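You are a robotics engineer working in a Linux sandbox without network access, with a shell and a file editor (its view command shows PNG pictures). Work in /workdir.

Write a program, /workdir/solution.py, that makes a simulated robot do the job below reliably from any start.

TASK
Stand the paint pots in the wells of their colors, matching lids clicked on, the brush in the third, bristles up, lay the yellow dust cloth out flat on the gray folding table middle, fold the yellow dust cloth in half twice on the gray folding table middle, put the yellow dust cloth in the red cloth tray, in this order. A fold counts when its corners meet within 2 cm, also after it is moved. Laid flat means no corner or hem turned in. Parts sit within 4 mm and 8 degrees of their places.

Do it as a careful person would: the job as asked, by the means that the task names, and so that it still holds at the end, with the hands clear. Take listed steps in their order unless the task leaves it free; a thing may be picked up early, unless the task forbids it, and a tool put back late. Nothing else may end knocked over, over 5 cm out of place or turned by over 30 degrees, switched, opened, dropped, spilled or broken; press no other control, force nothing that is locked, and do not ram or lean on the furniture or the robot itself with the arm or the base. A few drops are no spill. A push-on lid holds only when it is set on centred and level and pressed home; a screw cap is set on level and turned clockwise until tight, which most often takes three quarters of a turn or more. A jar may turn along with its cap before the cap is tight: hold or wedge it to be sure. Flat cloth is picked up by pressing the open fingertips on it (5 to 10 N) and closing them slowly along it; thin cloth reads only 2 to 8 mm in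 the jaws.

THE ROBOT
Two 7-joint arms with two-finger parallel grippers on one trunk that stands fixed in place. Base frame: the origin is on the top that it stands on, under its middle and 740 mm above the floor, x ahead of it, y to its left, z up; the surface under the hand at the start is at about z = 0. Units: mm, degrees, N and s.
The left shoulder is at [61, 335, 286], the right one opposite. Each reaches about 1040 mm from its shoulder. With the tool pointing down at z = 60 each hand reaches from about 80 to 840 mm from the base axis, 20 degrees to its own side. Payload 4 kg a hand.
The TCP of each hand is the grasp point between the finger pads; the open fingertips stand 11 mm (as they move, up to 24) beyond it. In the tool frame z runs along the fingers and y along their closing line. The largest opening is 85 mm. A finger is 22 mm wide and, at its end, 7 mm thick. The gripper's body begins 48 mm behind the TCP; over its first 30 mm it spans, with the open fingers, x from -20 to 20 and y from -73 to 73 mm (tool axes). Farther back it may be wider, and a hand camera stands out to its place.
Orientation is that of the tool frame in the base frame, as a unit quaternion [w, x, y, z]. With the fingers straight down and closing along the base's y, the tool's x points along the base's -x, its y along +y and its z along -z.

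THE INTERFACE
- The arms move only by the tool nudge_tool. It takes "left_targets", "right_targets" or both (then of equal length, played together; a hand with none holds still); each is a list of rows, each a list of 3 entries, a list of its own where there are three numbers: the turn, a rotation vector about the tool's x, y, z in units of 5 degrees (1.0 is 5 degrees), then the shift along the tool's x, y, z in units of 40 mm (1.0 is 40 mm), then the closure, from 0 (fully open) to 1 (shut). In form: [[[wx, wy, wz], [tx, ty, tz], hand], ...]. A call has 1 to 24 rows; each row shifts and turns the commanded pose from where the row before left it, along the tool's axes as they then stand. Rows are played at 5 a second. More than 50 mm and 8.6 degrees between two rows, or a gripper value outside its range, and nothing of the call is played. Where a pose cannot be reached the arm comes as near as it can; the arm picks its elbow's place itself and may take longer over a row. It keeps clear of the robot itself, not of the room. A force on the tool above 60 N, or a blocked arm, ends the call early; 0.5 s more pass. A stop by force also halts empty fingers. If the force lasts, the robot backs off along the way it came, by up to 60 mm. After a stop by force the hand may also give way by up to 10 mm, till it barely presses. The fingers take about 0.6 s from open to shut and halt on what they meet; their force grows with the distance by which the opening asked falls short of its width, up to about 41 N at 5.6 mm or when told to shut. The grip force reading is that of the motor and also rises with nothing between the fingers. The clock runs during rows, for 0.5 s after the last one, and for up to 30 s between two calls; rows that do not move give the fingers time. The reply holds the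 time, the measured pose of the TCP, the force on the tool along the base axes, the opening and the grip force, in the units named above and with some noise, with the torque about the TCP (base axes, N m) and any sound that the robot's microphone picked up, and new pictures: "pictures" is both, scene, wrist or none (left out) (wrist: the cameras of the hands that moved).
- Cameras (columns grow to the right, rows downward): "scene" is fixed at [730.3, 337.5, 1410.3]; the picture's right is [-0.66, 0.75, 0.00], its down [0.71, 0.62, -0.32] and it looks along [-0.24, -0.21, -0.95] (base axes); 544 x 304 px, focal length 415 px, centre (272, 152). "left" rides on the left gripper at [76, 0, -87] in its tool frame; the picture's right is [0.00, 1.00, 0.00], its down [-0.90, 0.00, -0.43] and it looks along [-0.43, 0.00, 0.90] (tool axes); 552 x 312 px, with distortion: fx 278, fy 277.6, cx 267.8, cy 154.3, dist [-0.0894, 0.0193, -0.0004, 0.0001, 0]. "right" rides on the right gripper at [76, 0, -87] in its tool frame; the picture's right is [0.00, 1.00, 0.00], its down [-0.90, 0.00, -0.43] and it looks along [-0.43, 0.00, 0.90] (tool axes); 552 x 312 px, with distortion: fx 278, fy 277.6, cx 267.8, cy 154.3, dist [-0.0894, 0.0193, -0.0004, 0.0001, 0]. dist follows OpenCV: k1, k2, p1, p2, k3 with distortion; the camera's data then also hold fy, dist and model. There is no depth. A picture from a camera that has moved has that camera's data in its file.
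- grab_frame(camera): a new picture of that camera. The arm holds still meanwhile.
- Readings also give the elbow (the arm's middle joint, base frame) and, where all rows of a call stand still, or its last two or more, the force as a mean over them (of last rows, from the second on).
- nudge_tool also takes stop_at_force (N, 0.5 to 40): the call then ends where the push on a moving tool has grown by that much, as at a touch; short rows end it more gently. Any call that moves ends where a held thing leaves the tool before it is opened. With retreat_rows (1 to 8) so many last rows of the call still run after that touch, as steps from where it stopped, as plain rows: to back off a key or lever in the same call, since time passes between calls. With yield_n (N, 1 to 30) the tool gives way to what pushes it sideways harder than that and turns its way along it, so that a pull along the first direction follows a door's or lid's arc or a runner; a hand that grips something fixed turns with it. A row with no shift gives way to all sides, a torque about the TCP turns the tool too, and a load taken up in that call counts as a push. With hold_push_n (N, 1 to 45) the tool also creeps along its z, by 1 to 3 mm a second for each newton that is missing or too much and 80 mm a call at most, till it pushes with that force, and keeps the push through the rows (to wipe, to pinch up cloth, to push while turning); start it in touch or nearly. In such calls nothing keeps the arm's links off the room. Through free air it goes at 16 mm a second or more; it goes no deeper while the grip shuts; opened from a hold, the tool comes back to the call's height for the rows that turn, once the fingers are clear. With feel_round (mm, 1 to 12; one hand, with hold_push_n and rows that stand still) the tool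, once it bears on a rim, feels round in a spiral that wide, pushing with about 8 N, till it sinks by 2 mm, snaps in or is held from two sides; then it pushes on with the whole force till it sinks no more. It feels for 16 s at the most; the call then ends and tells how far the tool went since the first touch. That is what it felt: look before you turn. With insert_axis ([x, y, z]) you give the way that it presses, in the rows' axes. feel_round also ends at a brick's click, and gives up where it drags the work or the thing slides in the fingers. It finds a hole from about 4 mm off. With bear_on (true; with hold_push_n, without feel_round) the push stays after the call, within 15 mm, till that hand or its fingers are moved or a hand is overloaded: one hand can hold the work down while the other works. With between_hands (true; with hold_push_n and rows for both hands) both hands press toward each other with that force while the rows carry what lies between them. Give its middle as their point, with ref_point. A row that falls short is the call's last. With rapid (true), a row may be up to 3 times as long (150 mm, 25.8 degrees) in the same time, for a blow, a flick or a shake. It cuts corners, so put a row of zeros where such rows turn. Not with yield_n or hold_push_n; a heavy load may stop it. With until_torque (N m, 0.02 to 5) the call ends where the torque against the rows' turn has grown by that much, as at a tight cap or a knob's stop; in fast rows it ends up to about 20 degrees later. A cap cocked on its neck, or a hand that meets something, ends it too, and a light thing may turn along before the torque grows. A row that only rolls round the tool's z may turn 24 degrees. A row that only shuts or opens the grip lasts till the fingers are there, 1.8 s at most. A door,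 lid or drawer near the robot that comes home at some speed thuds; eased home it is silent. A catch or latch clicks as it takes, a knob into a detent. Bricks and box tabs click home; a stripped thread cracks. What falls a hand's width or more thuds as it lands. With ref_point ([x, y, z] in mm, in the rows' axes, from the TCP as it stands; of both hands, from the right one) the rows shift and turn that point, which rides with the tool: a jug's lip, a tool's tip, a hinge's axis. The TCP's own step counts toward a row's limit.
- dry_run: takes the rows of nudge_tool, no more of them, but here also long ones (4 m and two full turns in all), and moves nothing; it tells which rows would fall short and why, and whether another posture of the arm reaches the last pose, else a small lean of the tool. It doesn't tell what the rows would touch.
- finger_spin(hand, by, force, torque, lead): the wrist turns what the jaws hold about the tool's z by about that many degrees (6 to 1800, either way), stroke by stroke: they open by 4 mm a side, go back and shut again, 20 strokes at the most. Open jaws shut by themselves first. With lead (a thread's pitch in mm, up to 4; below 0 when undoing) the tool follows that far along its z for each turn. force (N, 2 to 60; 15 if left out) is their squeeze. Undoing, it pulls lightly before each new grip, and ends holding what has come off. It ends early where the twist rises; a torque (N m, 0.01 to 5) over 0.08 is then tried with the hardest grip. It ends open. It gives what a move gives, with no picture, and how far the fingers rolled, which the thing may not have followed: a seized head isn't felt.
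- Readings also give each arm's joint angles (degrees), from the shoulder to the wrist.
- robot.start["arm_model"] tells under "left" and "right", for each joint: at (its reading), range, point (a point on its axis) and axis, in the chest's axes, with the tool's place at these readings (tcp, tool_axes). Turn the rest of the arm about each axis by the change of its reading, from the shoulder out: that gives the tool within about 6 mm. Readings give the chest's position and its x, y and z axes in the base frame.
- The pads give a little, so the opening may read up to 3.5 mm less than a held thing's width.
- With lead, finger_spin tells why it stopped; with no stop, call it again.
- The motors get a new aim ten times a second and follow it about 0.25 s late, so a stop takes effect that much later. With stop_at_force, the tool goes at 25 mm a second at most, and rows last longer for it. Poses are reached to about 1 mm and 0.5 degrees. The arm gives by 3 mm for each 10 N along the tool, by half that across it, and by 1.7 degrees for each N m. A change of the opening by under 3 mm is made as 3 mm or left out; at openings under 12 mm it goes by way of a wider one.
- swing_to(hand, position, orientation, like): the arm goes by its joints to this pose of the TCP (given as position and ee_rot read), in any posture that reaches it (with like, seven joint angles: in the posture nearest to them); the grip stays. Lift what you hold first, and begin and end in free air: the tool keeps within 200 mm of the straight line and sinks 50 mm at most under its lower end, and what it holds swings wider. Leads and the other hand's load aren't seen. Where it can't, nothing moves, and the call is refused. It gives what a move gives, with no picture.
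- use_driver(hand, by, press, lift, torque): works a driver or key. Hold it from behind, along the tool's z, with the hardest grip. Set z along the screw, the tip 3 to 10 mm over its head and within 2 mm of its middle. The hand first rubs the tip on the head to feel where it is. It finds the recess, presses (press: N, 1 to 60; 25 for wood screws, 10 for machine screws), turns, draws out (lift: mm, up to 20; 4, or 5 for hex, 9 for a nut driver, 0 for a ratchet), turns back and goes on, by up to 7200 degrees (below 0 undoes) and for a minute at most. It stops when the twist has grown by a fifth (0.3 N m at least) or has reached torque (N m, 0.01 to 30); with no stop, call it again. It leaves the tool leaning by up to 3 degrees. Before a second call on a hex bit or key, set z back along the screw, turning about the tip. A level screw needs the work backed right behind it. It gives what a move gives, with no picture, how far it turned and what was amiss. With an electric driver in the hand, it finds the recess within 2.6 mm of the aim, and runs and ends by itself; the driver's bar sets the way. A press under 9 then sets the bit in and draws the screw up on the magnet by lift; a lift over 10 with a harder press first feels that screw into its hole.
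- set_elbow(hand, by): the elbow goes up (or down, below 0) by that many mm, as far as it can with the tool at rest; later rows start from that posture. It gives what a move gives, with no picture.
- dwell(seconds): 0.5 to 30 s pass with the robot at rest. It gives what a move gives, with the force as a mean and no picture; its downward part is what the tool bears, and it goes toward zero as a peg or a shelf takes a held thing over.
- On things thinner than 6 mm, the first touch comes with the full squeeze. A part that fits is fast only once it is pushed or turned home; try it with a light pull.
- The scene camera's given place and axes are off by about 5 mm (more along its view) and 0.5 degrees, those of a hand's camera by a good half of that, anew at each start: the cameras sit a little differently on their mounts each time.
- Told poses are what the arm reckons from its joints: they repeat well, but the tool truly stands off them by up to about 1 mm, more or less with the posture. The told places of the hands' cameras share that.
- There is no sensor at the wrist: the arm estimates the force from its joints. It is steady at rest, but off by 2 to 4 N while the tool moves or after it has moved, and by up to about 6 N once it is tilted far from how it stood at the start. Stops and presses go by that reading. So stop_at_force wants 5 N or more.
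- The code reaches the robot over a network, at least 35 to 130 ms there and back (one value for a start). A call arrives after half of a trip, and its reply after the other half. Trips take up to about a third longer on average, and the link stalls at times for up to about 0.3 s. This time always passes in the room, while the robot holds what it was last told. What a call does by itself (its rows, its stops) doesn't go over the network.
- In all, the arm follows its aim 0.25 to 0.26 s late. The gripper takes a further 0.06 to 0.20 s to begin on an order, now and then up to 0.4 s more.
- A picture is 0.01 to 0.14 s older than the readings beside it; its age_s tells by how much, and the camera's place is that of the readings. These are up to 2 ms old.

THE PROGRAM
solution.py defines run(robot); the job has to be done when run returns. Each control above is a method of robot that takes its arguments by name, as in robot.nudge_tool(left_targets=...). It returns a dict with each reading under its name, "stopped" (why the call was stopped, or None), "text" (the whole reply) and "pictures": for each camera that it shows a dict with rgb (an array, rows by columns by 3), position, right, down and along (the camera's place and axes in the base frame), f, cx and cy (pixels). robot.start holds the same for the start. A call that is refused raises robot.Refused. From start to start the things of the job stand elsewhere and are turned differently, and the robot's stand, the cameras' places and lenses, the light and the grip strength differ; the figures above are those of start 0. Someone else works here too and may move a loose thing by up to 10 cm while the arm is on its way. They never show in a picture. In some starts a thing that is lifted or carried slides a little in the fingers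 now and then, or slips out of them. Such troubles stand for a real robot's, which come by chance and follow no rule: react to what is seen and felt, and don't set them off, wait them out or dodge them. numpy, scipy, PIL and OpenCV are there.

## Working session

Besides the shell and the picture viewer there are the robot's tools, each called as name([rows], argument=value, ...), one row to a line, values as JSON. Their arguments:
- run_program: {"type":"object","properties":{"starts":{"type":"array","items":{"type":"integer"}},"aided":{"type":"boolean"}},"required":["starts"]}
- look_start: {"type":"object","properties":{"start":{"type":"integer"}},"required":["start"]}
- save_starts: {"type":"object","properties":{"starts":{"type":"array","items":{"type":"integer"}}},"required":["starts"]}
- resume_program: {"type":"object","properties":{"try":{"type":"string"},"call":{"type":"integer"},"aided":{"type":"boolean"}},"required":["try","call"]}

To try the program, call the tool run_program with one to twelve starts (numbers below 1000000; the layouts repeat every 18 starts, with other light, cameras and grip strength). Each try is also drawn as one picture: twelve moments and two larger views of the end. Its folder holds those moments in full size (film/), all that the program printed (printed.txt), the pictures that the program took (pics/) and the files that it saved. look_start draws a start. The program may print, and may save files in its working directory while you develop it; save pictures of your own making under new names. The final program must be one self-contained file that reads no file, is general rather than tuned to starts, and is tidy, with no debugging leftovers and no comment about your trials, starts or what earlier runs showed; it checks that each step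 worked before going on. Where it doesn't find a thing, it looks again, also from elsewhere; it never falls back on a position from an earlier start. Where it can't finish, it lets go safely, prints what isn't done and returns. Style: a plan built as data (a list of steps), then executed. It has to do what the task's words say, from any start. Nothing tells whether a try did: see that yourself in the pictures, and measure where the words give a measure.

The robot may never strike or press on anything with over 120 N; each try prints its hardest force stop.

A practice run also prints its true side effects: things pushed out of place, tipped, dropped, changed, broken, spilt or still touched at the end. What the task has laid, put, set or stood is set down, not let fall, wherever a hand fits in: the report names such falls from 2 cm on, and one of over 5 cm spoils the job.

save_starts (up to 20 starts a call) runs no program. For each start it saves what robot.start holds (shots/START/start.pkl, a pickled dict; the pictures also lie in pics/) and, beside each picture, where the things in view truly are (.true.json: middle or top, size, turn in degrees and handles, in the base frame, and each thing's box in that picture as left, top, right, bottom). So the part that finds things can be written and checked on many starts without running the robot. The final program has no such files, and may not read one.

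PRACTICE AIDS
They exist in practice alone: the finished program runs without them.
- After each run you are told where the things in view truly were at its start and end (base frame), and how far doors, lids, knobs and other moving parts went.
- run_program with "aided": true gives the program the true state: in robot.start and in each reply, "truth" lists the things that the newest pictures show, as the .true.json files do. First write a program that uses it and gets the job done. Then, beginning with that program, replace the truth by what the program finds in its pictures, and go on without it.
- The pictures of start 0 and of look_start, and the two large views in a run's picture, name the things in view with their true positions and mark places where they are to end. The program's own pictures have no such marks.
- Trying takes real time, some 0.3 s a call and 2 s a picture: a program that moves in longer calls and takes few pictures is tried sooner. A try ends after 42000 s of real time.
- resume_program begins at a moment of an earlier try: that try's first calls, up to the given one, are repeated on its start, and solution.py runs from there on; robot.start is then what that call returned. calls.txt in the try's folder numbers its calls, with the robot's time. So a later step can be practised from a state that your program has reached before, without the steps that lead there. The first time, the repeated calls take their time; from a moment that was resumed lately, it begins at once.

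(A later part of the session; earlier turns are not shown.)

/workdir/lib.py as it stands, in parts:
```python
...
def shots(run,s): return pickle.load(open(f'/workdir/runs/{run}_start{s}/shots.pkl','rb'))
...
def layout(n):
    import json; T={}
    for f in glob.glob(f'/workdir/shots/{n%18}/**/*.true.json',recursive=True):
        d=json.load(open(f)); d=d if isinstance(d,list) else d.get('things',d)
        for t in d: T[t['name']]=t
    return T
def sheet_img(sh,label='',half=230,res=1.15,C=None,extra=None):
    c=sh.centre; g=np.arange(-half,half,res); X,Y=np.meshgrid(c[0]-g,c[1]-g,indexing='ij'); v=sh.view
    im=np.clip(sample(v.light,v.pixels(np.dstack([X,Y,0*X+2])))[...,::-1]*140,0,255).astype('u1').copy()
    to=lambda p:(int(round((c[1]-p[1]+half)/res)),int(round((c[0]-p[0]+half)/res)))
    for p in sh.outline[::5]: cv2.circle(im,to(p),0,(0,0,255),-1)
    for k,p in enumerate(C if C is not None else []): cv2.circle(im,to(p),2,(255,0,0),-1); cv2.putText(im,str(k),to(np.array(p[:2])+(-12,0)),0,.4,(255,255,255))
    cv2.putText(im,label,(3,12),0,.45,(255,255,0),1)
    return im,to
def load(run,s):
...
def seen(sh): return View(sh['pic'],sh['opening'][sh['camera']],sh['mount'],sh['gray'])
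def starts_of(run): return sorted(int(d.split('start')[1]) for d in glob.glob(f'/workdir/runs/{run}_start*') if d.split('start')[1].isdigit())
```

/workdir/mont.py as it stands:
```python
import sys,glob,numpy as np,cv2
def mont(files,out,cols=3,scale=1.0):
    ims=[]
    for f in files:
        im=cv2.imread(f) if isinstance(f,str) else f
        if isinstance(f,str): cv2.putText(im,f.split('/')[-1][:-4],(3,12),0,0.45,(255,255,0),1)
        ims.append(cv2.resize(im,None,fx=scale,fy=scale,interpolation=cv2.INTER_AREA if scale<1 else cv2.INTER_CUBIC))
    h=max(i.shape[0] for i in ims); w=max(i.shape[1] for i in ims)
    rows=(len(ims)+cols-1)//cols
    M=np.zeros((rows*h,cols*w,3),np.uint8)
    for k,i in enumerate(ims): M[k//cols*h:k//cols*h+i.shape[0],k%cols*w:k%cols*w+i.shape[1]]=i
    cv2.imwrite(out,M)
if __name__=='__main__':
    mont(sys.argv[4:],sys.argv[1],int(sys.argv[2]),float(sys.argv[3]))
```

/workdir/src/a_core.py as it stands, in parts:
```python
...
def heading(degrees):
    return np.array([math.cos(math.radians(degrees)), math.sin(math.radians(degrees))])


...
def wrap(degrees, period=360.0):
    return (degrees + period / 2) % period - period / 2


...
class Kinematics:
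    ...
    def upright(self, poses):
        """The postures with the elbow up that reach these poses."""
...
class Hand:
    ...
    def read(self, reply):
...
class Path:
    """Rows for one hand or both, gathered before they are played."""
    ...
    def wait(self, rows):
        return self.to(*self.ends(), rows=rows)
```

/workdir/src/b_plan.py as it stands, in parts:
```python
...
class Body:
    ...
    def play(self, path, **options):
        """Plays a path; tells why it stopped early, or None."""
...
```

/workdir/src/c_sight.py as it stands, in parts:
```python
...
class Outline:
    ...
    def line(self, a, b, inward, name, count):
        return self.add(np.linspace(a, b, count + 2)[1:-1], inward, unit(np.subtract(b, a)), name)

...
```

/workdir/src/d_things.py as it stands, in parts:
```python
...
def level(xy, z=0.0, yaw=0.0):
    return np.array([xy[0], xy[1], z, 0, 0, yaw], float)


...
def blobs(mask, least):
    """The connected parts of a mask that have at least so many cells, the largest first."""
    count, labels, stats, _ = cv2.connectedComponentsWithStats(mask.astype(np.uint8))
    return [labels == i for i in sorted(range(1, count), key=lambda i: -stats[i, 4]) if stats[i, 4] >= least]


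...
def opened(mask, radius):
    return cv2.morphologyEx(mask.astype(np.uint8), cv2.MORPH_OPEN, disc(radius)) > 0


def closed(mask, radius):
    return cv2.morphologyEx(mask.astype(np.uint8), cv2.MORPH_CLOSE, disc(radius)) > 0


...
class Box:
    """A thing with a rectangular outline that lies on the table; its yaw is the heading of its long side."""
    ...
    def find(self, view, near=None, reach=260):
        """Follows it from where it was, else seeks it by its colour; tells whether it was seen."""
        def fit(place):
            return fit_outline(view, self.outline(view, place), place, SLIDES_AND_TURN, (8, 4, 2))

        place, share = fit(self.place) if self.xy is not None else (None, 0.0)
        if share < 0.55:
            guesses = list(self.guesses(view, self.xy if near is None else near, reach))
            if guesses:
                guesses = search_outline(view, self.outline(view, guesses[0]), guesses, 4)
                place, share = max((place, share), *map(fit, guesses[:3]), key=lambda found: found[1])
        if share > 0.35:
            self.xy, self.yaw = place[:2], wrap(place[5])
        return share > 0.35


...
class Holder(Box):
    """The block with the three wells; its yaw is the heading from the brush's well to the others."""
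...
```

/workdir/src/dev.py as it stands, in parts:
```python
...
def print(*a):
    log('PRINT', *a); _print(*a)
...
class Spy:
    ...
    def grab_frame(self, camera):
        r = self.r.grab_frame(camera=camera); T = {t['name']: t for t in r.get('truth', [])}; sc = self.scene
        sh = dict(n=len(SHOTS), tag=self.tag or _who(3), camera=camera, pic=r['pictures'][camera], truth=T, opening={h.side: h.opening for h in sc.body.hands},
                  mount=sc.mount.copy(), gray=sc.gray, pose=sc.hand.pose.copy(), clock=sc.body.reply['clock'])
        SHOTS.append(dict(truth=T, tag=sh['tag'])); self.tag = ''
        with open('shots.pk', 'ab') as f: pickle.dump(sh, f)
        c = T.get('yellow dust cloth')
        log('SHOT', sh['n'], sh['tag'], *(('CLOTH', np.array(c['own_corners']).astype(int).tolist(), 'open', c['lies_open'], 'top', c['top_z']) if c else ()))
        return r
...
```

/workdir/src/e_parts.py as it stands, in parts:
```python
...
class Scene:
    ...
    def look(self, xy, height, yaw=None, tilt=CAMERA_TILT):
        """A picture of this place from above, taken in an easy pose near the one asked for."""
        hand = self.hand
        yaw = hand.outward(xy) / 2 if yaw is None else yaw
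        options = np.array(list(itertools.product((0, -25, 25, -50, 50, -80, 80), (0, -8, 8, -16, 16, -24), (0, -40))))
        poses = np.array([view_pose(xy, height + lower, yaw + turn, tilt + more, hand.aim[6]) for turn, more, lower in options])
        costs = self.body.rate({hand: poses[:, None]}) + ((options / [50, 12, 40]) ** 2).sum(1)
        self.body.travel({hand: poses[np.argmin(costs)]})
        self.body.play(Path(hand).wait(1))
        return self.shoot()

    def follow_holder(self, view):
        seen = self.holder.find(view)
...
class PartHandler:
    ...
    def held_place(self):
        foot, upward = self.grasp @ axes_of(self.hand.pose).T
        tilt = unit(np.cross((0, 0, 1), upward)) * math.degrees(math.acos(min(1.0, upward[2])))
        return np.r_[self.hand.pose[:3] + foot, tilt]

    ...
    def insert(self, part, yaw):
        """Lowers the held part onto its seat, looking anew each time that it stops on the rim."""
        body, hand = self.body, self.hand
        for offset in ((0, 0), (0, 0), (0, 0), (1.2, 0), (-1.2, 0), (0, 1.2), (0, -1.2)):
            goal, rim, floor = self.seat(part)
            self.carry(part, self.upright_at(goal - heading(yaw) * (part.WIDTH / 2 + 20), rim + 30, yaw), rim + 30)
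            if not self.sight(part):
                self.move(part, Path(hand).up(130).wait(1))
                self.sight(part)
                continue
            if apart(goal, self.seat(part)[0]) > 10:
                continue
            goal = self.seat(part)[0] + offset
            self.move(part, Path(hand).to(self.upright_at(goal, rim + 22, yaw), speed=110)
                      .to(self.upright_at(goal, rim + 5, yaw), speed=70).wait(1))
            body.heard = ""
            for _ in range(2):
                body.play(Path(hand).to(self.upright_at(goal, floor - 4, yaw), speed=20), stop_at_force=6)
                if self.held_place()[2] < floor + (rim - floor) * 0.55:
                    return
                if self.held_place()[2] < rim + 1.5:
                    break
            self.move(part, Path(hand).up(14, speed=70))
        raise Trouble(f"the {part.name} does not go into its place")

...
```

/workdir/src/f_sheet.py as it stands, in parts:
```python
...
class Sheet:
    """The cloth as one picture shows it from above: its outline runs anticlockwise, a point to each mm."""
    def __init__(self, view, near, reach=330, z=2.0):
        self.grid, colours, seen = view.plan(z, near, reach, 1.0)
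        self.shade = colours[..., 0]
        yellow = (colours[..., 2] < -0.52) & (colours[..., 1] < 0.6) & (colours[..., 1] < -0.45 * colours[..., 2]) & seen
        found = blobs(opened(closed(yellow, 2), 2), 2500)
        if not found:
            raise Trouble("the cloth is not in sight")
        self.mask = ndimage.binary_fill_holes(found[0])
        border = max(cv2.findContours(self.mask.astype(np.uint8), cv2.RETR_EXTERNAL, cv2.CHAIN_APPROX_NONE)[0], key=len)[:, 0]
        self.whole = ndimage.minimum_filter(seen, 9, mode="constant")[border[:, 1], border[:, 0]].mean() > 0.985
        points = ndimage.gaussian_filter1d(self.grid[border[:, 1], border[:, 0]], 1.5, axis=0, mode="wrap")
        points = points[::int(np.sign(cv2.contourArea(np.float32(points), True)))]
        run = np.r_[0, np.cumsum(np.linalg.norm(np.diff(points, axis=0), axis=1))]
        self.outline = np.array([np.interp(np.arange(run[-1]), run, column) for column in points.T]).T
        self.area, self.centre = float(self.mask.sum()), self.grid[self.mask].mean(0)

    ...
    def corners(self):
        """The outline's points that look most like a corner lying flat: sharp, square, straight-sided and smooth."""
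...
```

View /workdir/v/a.png

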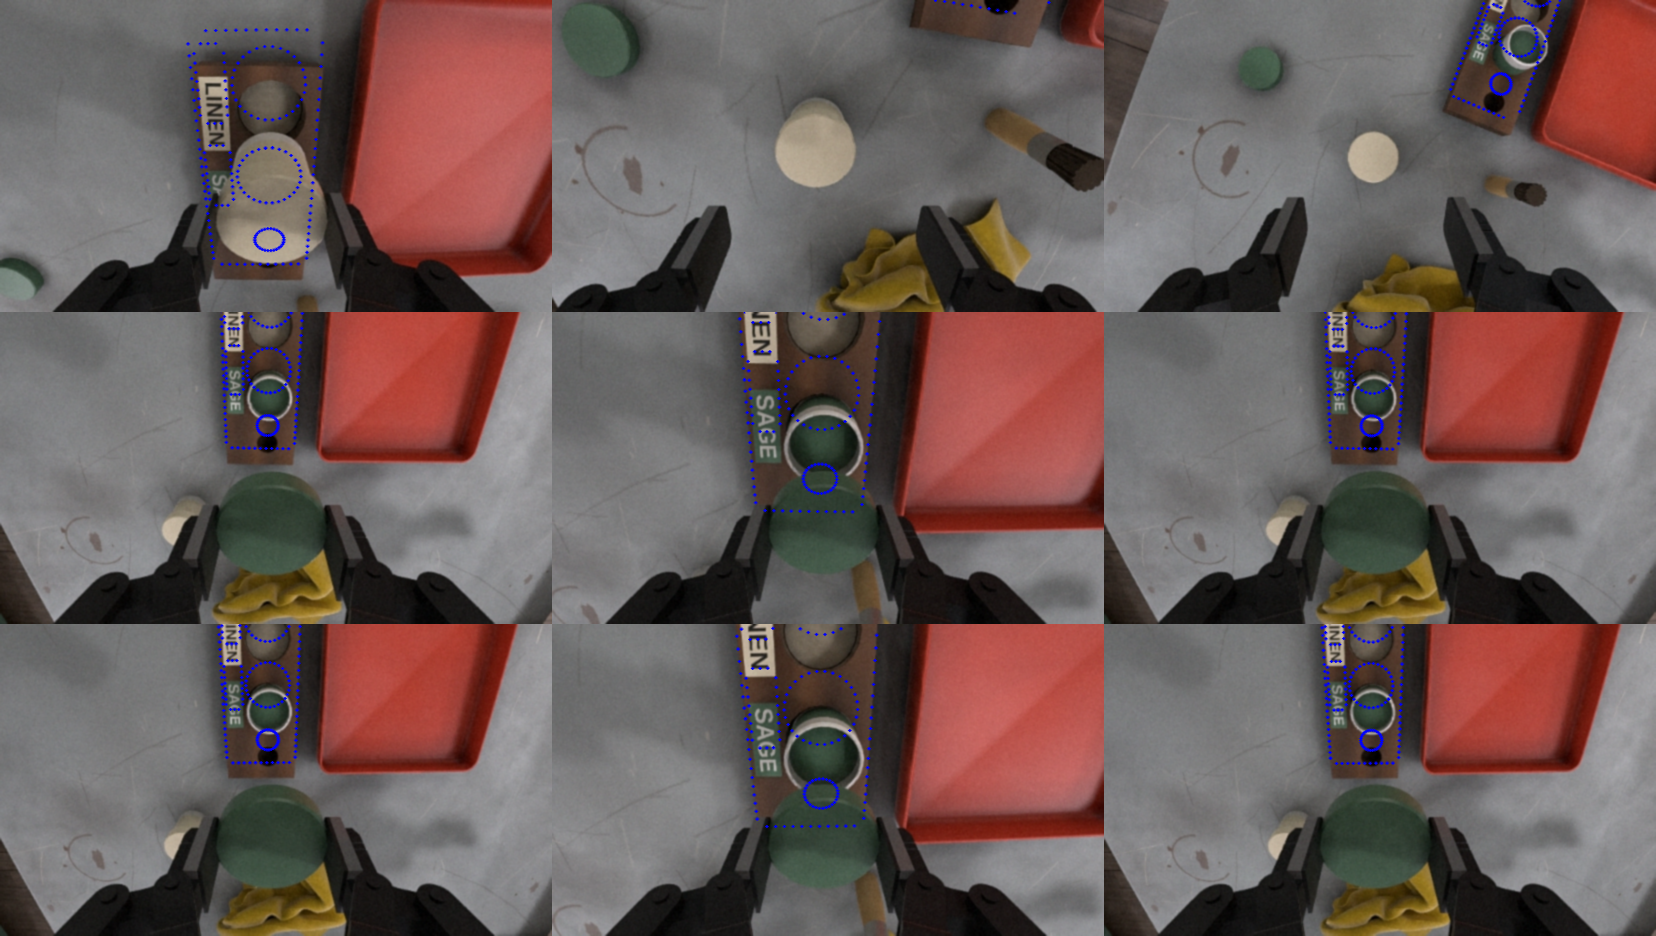

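```bash
cd /workdir; python3 - <<'EOF'
import re
p='src/d_things.py'; s=open(p).read()
s=s.replace('''        if share < 0.55:
            guesses = list(self.guesses(view, self.xy if near is None else near, reach))
            if guesses:
''','''        if share < 0.55:
            guesses = list(self.guesses(view, self.xy if near is None else near, reach))
            if self.xy is not None:
                guesses += [level(self.xy + shift, 0, self.yaw) for shift in np.mgrid[-32:33:8, -32:33:8].reshape(2, -1).T]
            if guesses:
''')
open(p,'w').write(s)
p='src/e_parts.py'; s=open(p).read()
s=s.replace('''                if self.held_place()[2] < floor + (rim - floor) * 0.55:
                    return
''','''                body.play(Path(hand).wait(1))
                if self.held_place()[2] < floor + (rim - floor) * 0.55 or "snap" in body.heard:
                    return
''')
open(p,'w').write(s)
p='src/f_sheet.py'; s=open(p).read()
s=s.replace('''        yellow = (colours[..., 2] < -0.52) & (colours[..., 1] < 0.6) & (colours[..., 1] < -0.45 * colours[..., 2]) & seen
        found = blobs(opened(closed(yellow, 2), 2), 2500)
''','''        red, blue = colours[..., 1], colours[..., 2]
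        yellow = (blue < -0.52) & (red < 0.6) & (red < -0.45 * blue) & seen
        sheen = (blue < -0.3) & (red < -0.45 * blue) & (red > 0) & (self.shade > 0) & seen
        found = blobs(opened(closed(yellow | sheen & closed(yellow, 12), 2), 2), 2500)
''')
open(p,'w').write(s)
EOF
cat > t_heap.py <<'EOF'
from lib import *
import time,sys
ims=[]
for s in starts_of('014'):
    sh=load('014',s)[int(sys.argv[1])]; v=seen(sh)
    T=sh['truth']['yellow dust cloth']; t=time.time(); h=Sheet(v,T['centre']); h.view=v; K=h.corners(); t=time.time()-t
    im,to=sheet_img(h,f'{s} {h.whole} {h.area/89100:.2f} {t:.2f}s',C=T['own_corners'],half=190,res=1.0)
    for k in K: cv2.line(im,to(k.xy),to(k.xy+heading(k.inward)*40),(0,255,0)); cv2.putText(im,f'{k.trust:.2f}',to(k.xy-heading(k.inward)*15),0,.45,(0,0,0))
    ims.append(im)
mont(ims,'v/a.png',4)
EOF
python3 t_heap.py -2; python3 - <<'EOF'
from lib import *
S=load('014',4); h=Holder(); h.xy=np.array([600.,184])
import time
for i in (33,47,48,62,63,130):
    v=seen(S[i]); t=time.time(); ok=h.find(v); print(i,ok,h.xy,h.yaw,time.time()-t)
for s in (0,1,9): print([x['pose'].round().tolist() for x in load('014',s)[-3:]])
EOF
```

```text
33 True [579.8  184.19] -1.046511360481304 0.18869781494140625
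47 True [579.37 183.12] -1.3971707703946663 0.22077250480651855
48 True [579.56 183.35] -1.1178217057407949 0.012996196746826172
62 True [579.34 183.75] -1.090664934454395 0.012967824935913086
63 True [579.37 184.17] -1.11963284906858 0.01308441162109375
130 True [579.23 183.76] -1.148584574289032 0.012914657592773438
[[219.0, 100.0, 388.0, 0.0, 25.0, -0.0, 34.0], [203.0, 115.0, 268.0, -30.0, 22.0, -13.0, 34.0], [482.0, -94.0, 268.0, -30.0, 22.0, -13.0, 34.0]]
[[218.0, 99.0, 388.0, 0.0, 26.0, 0.0, 34.0], [202.0, 116.0, 269.0, -30.0, 22.0, -13.0, 34.0], [463.0, -60.0, 269.0, -30.0, 22.0, -13.0, 34.0]]
[[168.0, 49.0, 389.0, 0.0, 26.0, 0.0, 35.0], [153.0, 65.0, 268.0, -30.0, 22.0, -13.0, 35.0], [528.0, -104.0, 268.0, -30.0, 22.0, -13.0, 35.0]]
```

View /workdir/v/a.png

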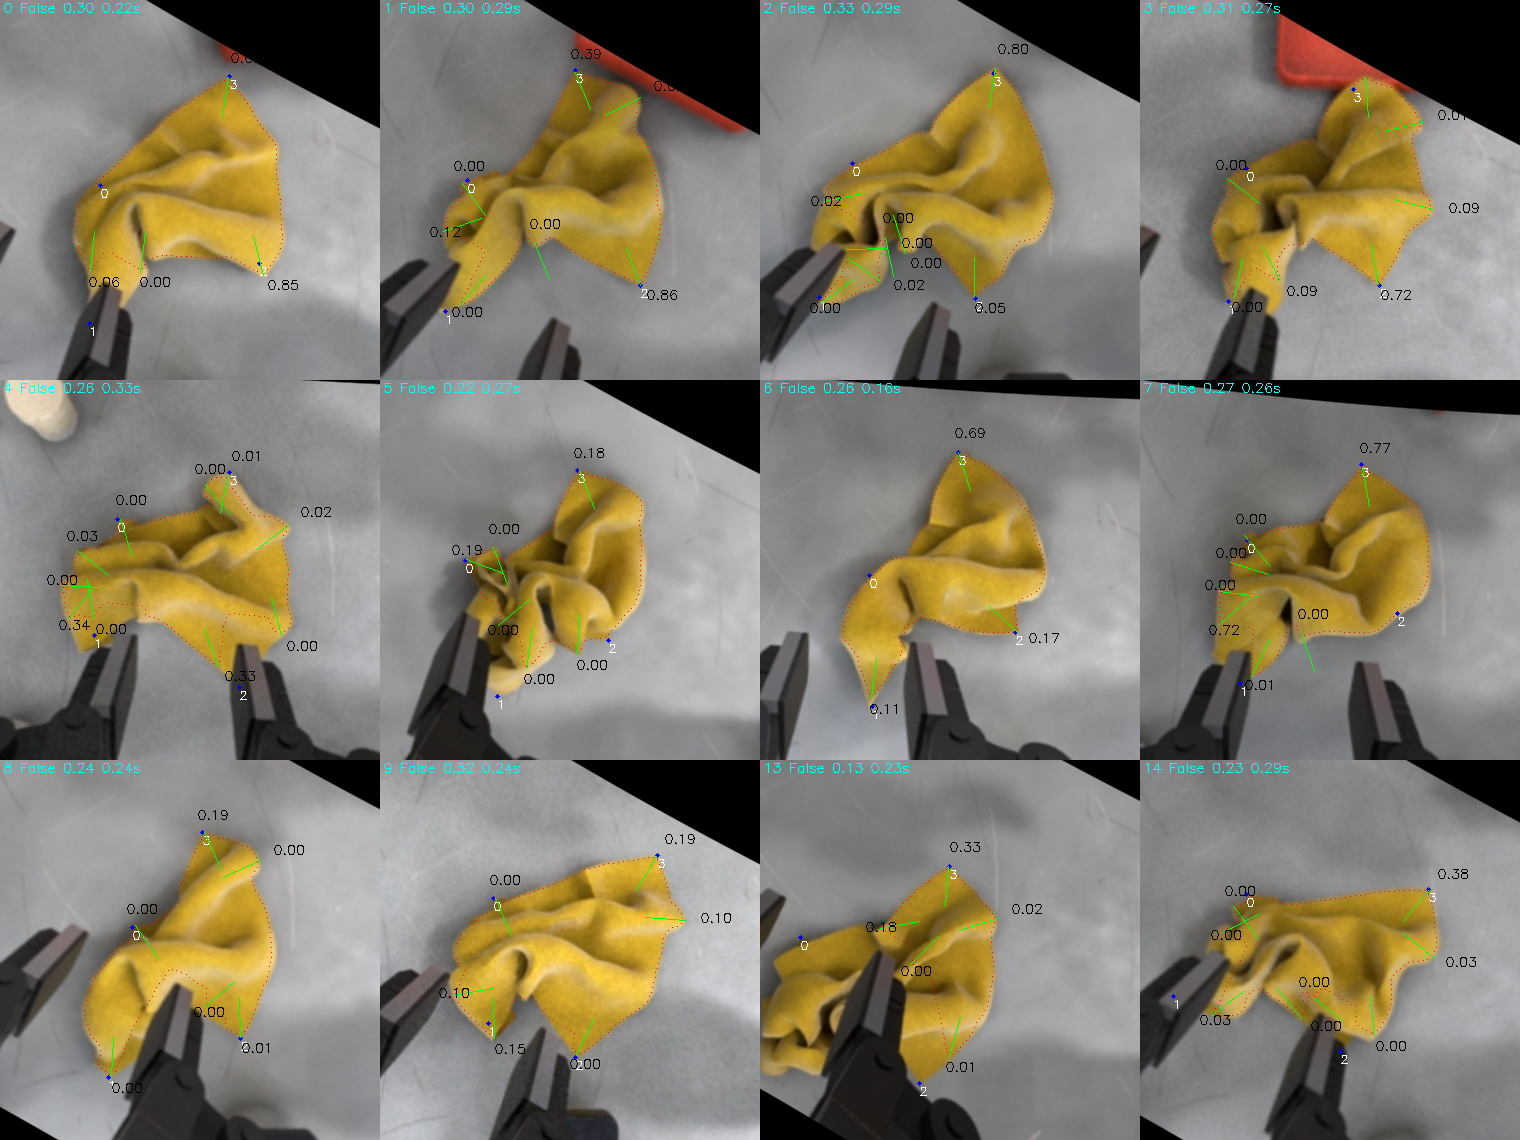

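```bash
cd /workdir
for s in 12 28 48 46 84 64 120 138 156 174 192 210; do echo "== $s $(grep -h 'VARIANT' runs/013_start$s/log.txt)"; grep -h "^RES [fet]\|^GRIP [ft]\|^EDGE" runs/013_start$s/log.txt | grep -v "GRIP fold1\|RES edge" | cut -c1-120 | sed 's/  */ /g'; done | head -90
```

```text
== 12 VARIANT d 44 z 14 end 1 style 0 depth 24 th 65 25
RES fold1 [ 2. -4.] [ 2. -5.]
GRIP fold2 [5.7, 6.5]
RES fold2 spread 34 along [ -9. 0. 21. -12.] side [ 1. 3. -4. -0.] z [9. 1. 1. 7.]
EDGE over 32.5 bearing 119.30347416309073
GRIP tray 4.9
GRIP tray 4.9
RES tray spread 23 along [-2. -5. 7. -0.] side [ 1. 9. -11. 0.] z [20. 5. 5. 18.]
== 28 VARIANT d 52 z 14 end 1 style 0 depth 32 th 65 25
RES fold1 [ 5. -1.] [ 2. -4.]
GRIP fold2 [11.2, 3.1]
GRIP fold2 [5.9, 3.9]
RES fold2 spread 41 along [-10. 7. 22. -19.] side [-1. 4. 1. -4.] z [9. 1. 1. 5.]
EDGE over 32.5 bearing 119.96674187061171
GRIP tray 5.3
GRIP tray 5.3
RES tray spread 140 along [ 19. -59. 25. 15.] side [-23. 79. -34. -22.] z [23. 5. 5. 11.]
== 48 VARIANT d 44 z 24 end -1 style 0 depth 32 th 65 38
RES fold1 [ 4. -4.] [ 1. -4.]
GRIP fold2 [6.0, 8.4]
RES fold2 spread 23 along [-4. -6. -4. 14.] side [-8. -2. 2. 8.] z [1. 8. 5. 1.]
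EDGE over 26.0 bearing 122.77140926667434
GRIP tray 6.4
GRIP tray 5.2
RES tray spread 34 along [ 5. 0. -4. -2.] side [ 1. -12. -5. 16.] z [ 5. 27. 13. 6.]
== 46 VARIANT d 52 z 24 end 1 style 0 depth 24 th 80 38
RES fold1 [-11. -20.] [ 2. -19.]
GRIP fold2 [10.8, 3.6]
GRIP fold2 [3.1, 2.4]
RES fold2 spread 74 along [-12. -6. 41. -23.] side [ 0. 6. 12. -18.] z [ 5. 1. 1. 22.]
EDGE over 20.0 bearing 119.83110512878666
GRIP tray 4.1
GRIP tray 4.1
RES tray spread 159 along [ 36. -79. 27. 17.] side [-33. 68. -20. -16.] z [49. 5. 5. 29.]
== 84 VARIANT d 44 z 14 end 1 style 0 depth 24 th 80 25
RES fold1 [ -3. -12.] [ 2. -12.]
GRIP fold2 [4.1, 2.4]
GRIP fold2 [3.2, 2.0]
RES fold2 spread 57 along [-15. -3. 34. -16.] side [ -7. 18. 7. -18.] z [5. 1. 1. 5.]
EDGE over 27.0 bearing 118.5983668464924
GRIP tray 4.8
GRIP tray 4.8
RES tray spread 33 along [ 1. -5. 10. -6.] side [-6. 2. -0. 5.] z [34. 5. 5. 33.]
== 64 VARIANT d 52 z 14 end -1 style 0 depth 32 th 80 25
RES fold1 [ 5. -3.] [-1. -5.]
GRIP fold2 [4.0, 4.0]
GRIP fold2 [7.5, 4.0]
RES fold2 spread 34 along [ 7. -7. -16. 17.] side [-11. 0. 10. 1.] z [ 1. 13. 4. 1.]
EDGE over 19.0 bearing 124.07719528013075
GRIP tray 4.4
GRIP tray 4.4
RES tray spread 48 along [ -1. 6. -14. 10.] side [ 12. -7. -22. 18.] z [ 5. 31. 22. 10.]
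== 120 VARIANT d 44 z 24 end 1 style 1 depth 32 th 65 25
RES fold1 [ 4. -4.] [ 2. -4.]
GRIP fold2 [5.3, 8.4]
RES fold2 spread 24 along [-6. -2. 15. -8.] side [ 3. 2. -4. -1.] z [8. 1. 1. 6.]
EDGE over 32.5 bearing 119.1504392442537
GRIP tray 4.4
GRIP tray 4.4
RES tray spread 26 along [ 1. -13. 8. 4.] side [ 4. -5. -4. 6.] z [23. 6. 5. 22.]
== 138 VARIANT d 52 z 24 end 1 style 1 depth 24 th 65 25
RES fold1 [ 3. -4.] [ 1. -4.]
GRIP fold2 [12.8, 6.0]
RES fold2 spread 141 along [ 41. 7. 27. -75.] side [ 20. 68. -41. -47.] z [1. 1. 1. 3.]
EDGE over 9.5 bearing 123.80640397425282
GRIP tray 0.0
GRIP tray 0.0
RES tray spread 141 along [ 22. 74. -59. -36.] side [-18. 3. -30. 45.] z [-61. -40. -73. 3.]
== 156 VARIANT d 44 z 14 end -1 style 1 depth 24 th 65 38
RES fold1 [ 2. -4.] [ 2. -3.]
GRIP fold2 [7.7, 7.3]
RES fold2 spread 33 along [ 2. -10. -11. 19.] side [-7. -2. -2. 10.] z [ 1. 14. 8. 4.]
EDGE over 28.5 bearing 121.06078570182935
GRIP tray 4.5
GRIP tray 4.5
RES tray spread 34 along [-0. -3. 0. 3.] side [ 1. -13. -8. 20.] z [ 5. 14. 13. 5.]
== 174 VARIANT d 52 z 14 end 1 style 1 depth 32 th 80 38
== 192 VARIANT d 44 z 24 end 1 style 1 depth 32 th 80 25
RES fold1 [ 6. -3.] [ 1. -3.]
GRIP fold2 [4.8, 6.0]
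RES fold2 spread 20 along [-4. -4. 14. -5.] side [ 3. 2. -4. -1.] z [7. 1. 1. 5.]
EDGE over 33.5 bearing 120.34928224171878
GRIP tray 5.2
GRIP tray 5.2
RES tray spread 28 along [ 4. -16. 8. 4.] side [ 5. -6. -4. 4.] z [22. 6. 5. 20.]
== 210 VARIANT d 52 z 24 end -1 style 1 depth 24 th 80 25
RES fold1 [ 6. -3.] [ 2. -4.]
GRIP fold2 [13.2, 4.8]
RES fold2 spread 159 along [ 8. 33. -91. 51.] side [-64. -23. 61. 25.] z [1. 1. 4. 1.]
EDGE over 11.0 bearing 122.20153368968009
```

```bash
cd /workdir; for s in 12 28 48 46 84 64 120 138 156 174 192 210; do echo "$(grep -h 'VARIANT\|^RES fold2\|^GRIP fold2' runs/012_start$s/log.txt | sed 's/  */ /g' | tr '\n' ' ') $(grep 'CLOTH fold2 ' runs/012_start$s/log.txt | python3 -c "
import sys,re
l=sys.stdin.readline()
print([c[2] for c in eval(re.search(r'\[\[.*\]\]',l).group(0))] if l else '')")"; done; python3 - <<'EOF'
from lib import *
for n in range(18):
    T=layout(n); print(n, (np.array(T['pot holder']['centre'][:2])-(400,34)).astype(int), 'tray',np.array(T['red cloth tray']['centre'][:2]).astype(int),round(wrap(T['red cloth tray']['yaw'],180)), np.array(T['yellow dust cloth']['own_corners']).astype(int)[2:].tolist())
EOF
```

```text
VARIANT 24 0 30 0 GRIP fold2 [1.9, 2.4] RES fold2 spread 176 along [ 33. 36. 40. -110.] side [-32. -20. -19. 70.]  [3, 3, 2, 10]
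VARIANT 30 1 30 0 GRIP fold2 [2.5, 2.5] RES fold2 spread 189 along [ 39. 36. 40. -116.] side [-28. -26. -27. 80.]  [19, 3, 1, 1]
VARIANT 44 2 30 0 GRIP fold2 [6.8, 8.4] RES fold2 spread 112 along [ -2. 20. 20. -39.] side [-19. -24. -25. 69.]  [6, 3, 1, 22]
VARIANT 24 3 30 1 GRIP fold2 [1.9, 2.4] RES fold2 spread 163 along [ 31. 31. 35. -98.] side [-26. -23. -23. 71.]  [5, 3, 1, 31]
VARIANT 30 0 30 1 GRIP fold2 [2.0, 2.4] RES fold2 spread 41 along [ 8. 7. 13. -27.] side [-8. 5. 6. -3.]  [2, 3, 2, 7]
VARIANT 44 1 30 1 GRIP fold2 [4.8, 2.3] RES fold2 spread 59 along [ 24. -15. -11. 2.] side [ 23. -20. -24. 21.]  [12, 5, 4, 21]
VARIANT 24 2 40 0 GRIP fold2 [2.0, 2.9] RES fold2 spread 176 along [ 40. 34. 38. -112.] side [-21. -23. -23. 68.]  [3, 3, 1, 9]
VARIANT 30 3 40 0 GRIP fold2 [2.8, 2.4] RES fold2 spread 195 along [ 42. 32. 37. -111.] side [-29. -32. -31. 92.]  [16, 3, 2, 13]
VARIANT 44 0 40 0 GRIP fold2 [7.3, 8.8] RES fold2 spread 18 along [ 2. 3. 6. -11.] side [ 2. -3. -2. 3.]  [18, 2, 1, 23]
VARIANT 24 1 40 1 GRIP fold2 [1.9, 1.9] RES fold2 spread 196 along [ 39. 33. 43. -115.] side [-26. -32. -30. 87.]  [5, 3, 2, 1]
VARIANT 30 2 40 1 GRIP fold2 [2.8, 2.4] RES fold2 spread 188 along [ 43. 33. 40. -115.] side [-26. -26. -24. 76.]  [21, 3, 2, 13]
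VARIANT 44 3 40 1 GRIP fold2 [6.0, 6.8] RES fold2 spread 16 along [ 7. -1. 2. -8.] side [-0. -3. -1. 4.]  [15, 3, 2, 19]
0 [200 100] tray [ 512 -107] 16 [[182, -81, 1], [369, -51, 1]]
1 [200 100] tray [490 -77] -28 [[199, -11, 3], [414, 54, 1]]
2 [150 100] tray [497 -89] 27 [[115, 32, 1], [340, 14, 15]]
3 [250  50] tray [528 -96] -3 [[223, -98, 2], [419, -72, 36]]
4 [200 150] tray [605  20] 0 [[138, 98, 2], [353, 108, 1]]
5 [250  50] tray [ 621 -118] 24 [[191, -119, 2], [361, -88, 1]]
6 [200 150] tray [567 -36] -12 [[195, -2, 9], [375, 55, 3]]
7 [200 150] tray [565 -28] 23 [[229, 52, 12], [378, 88, 1]]
8 [200 100] tray [541 -72] 10 [[118, 7, 2], [324, 45, 1]]
9 [150  50] tray [ 550 -118] -3 [[93, -15, 1], [295, -97, 1]]
10 [250 100] tray [ 580 -134] 4 [[199, -33, 1], [410, 22, 1]]
11 [250 150] tray [530  -6] -16 [[182, 134, 1], [395, 114, 1]]
12 [250 100] tray [587 -51] 18 [[180, -45, 2], [403, -5, 1]]
13 [250  50] tray [ 561 -166] -8 [[87, -17, 2], [304, -47, 1]]
14 [200 100] tray [529 -94] -36 [[129, 52, 12], [291, -36, 1]]
15 [200 150] tray [489 -58] 13 [[125, 39, 14], [312, 70, 1]]
16 [200 100] tray [ 479 -101] -16 [[144, 35, 2], [263, 131, 10]]
17 [250 100] tray [537 -74] -25 [[104, 18, 3], [307, -66, 1]]
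```

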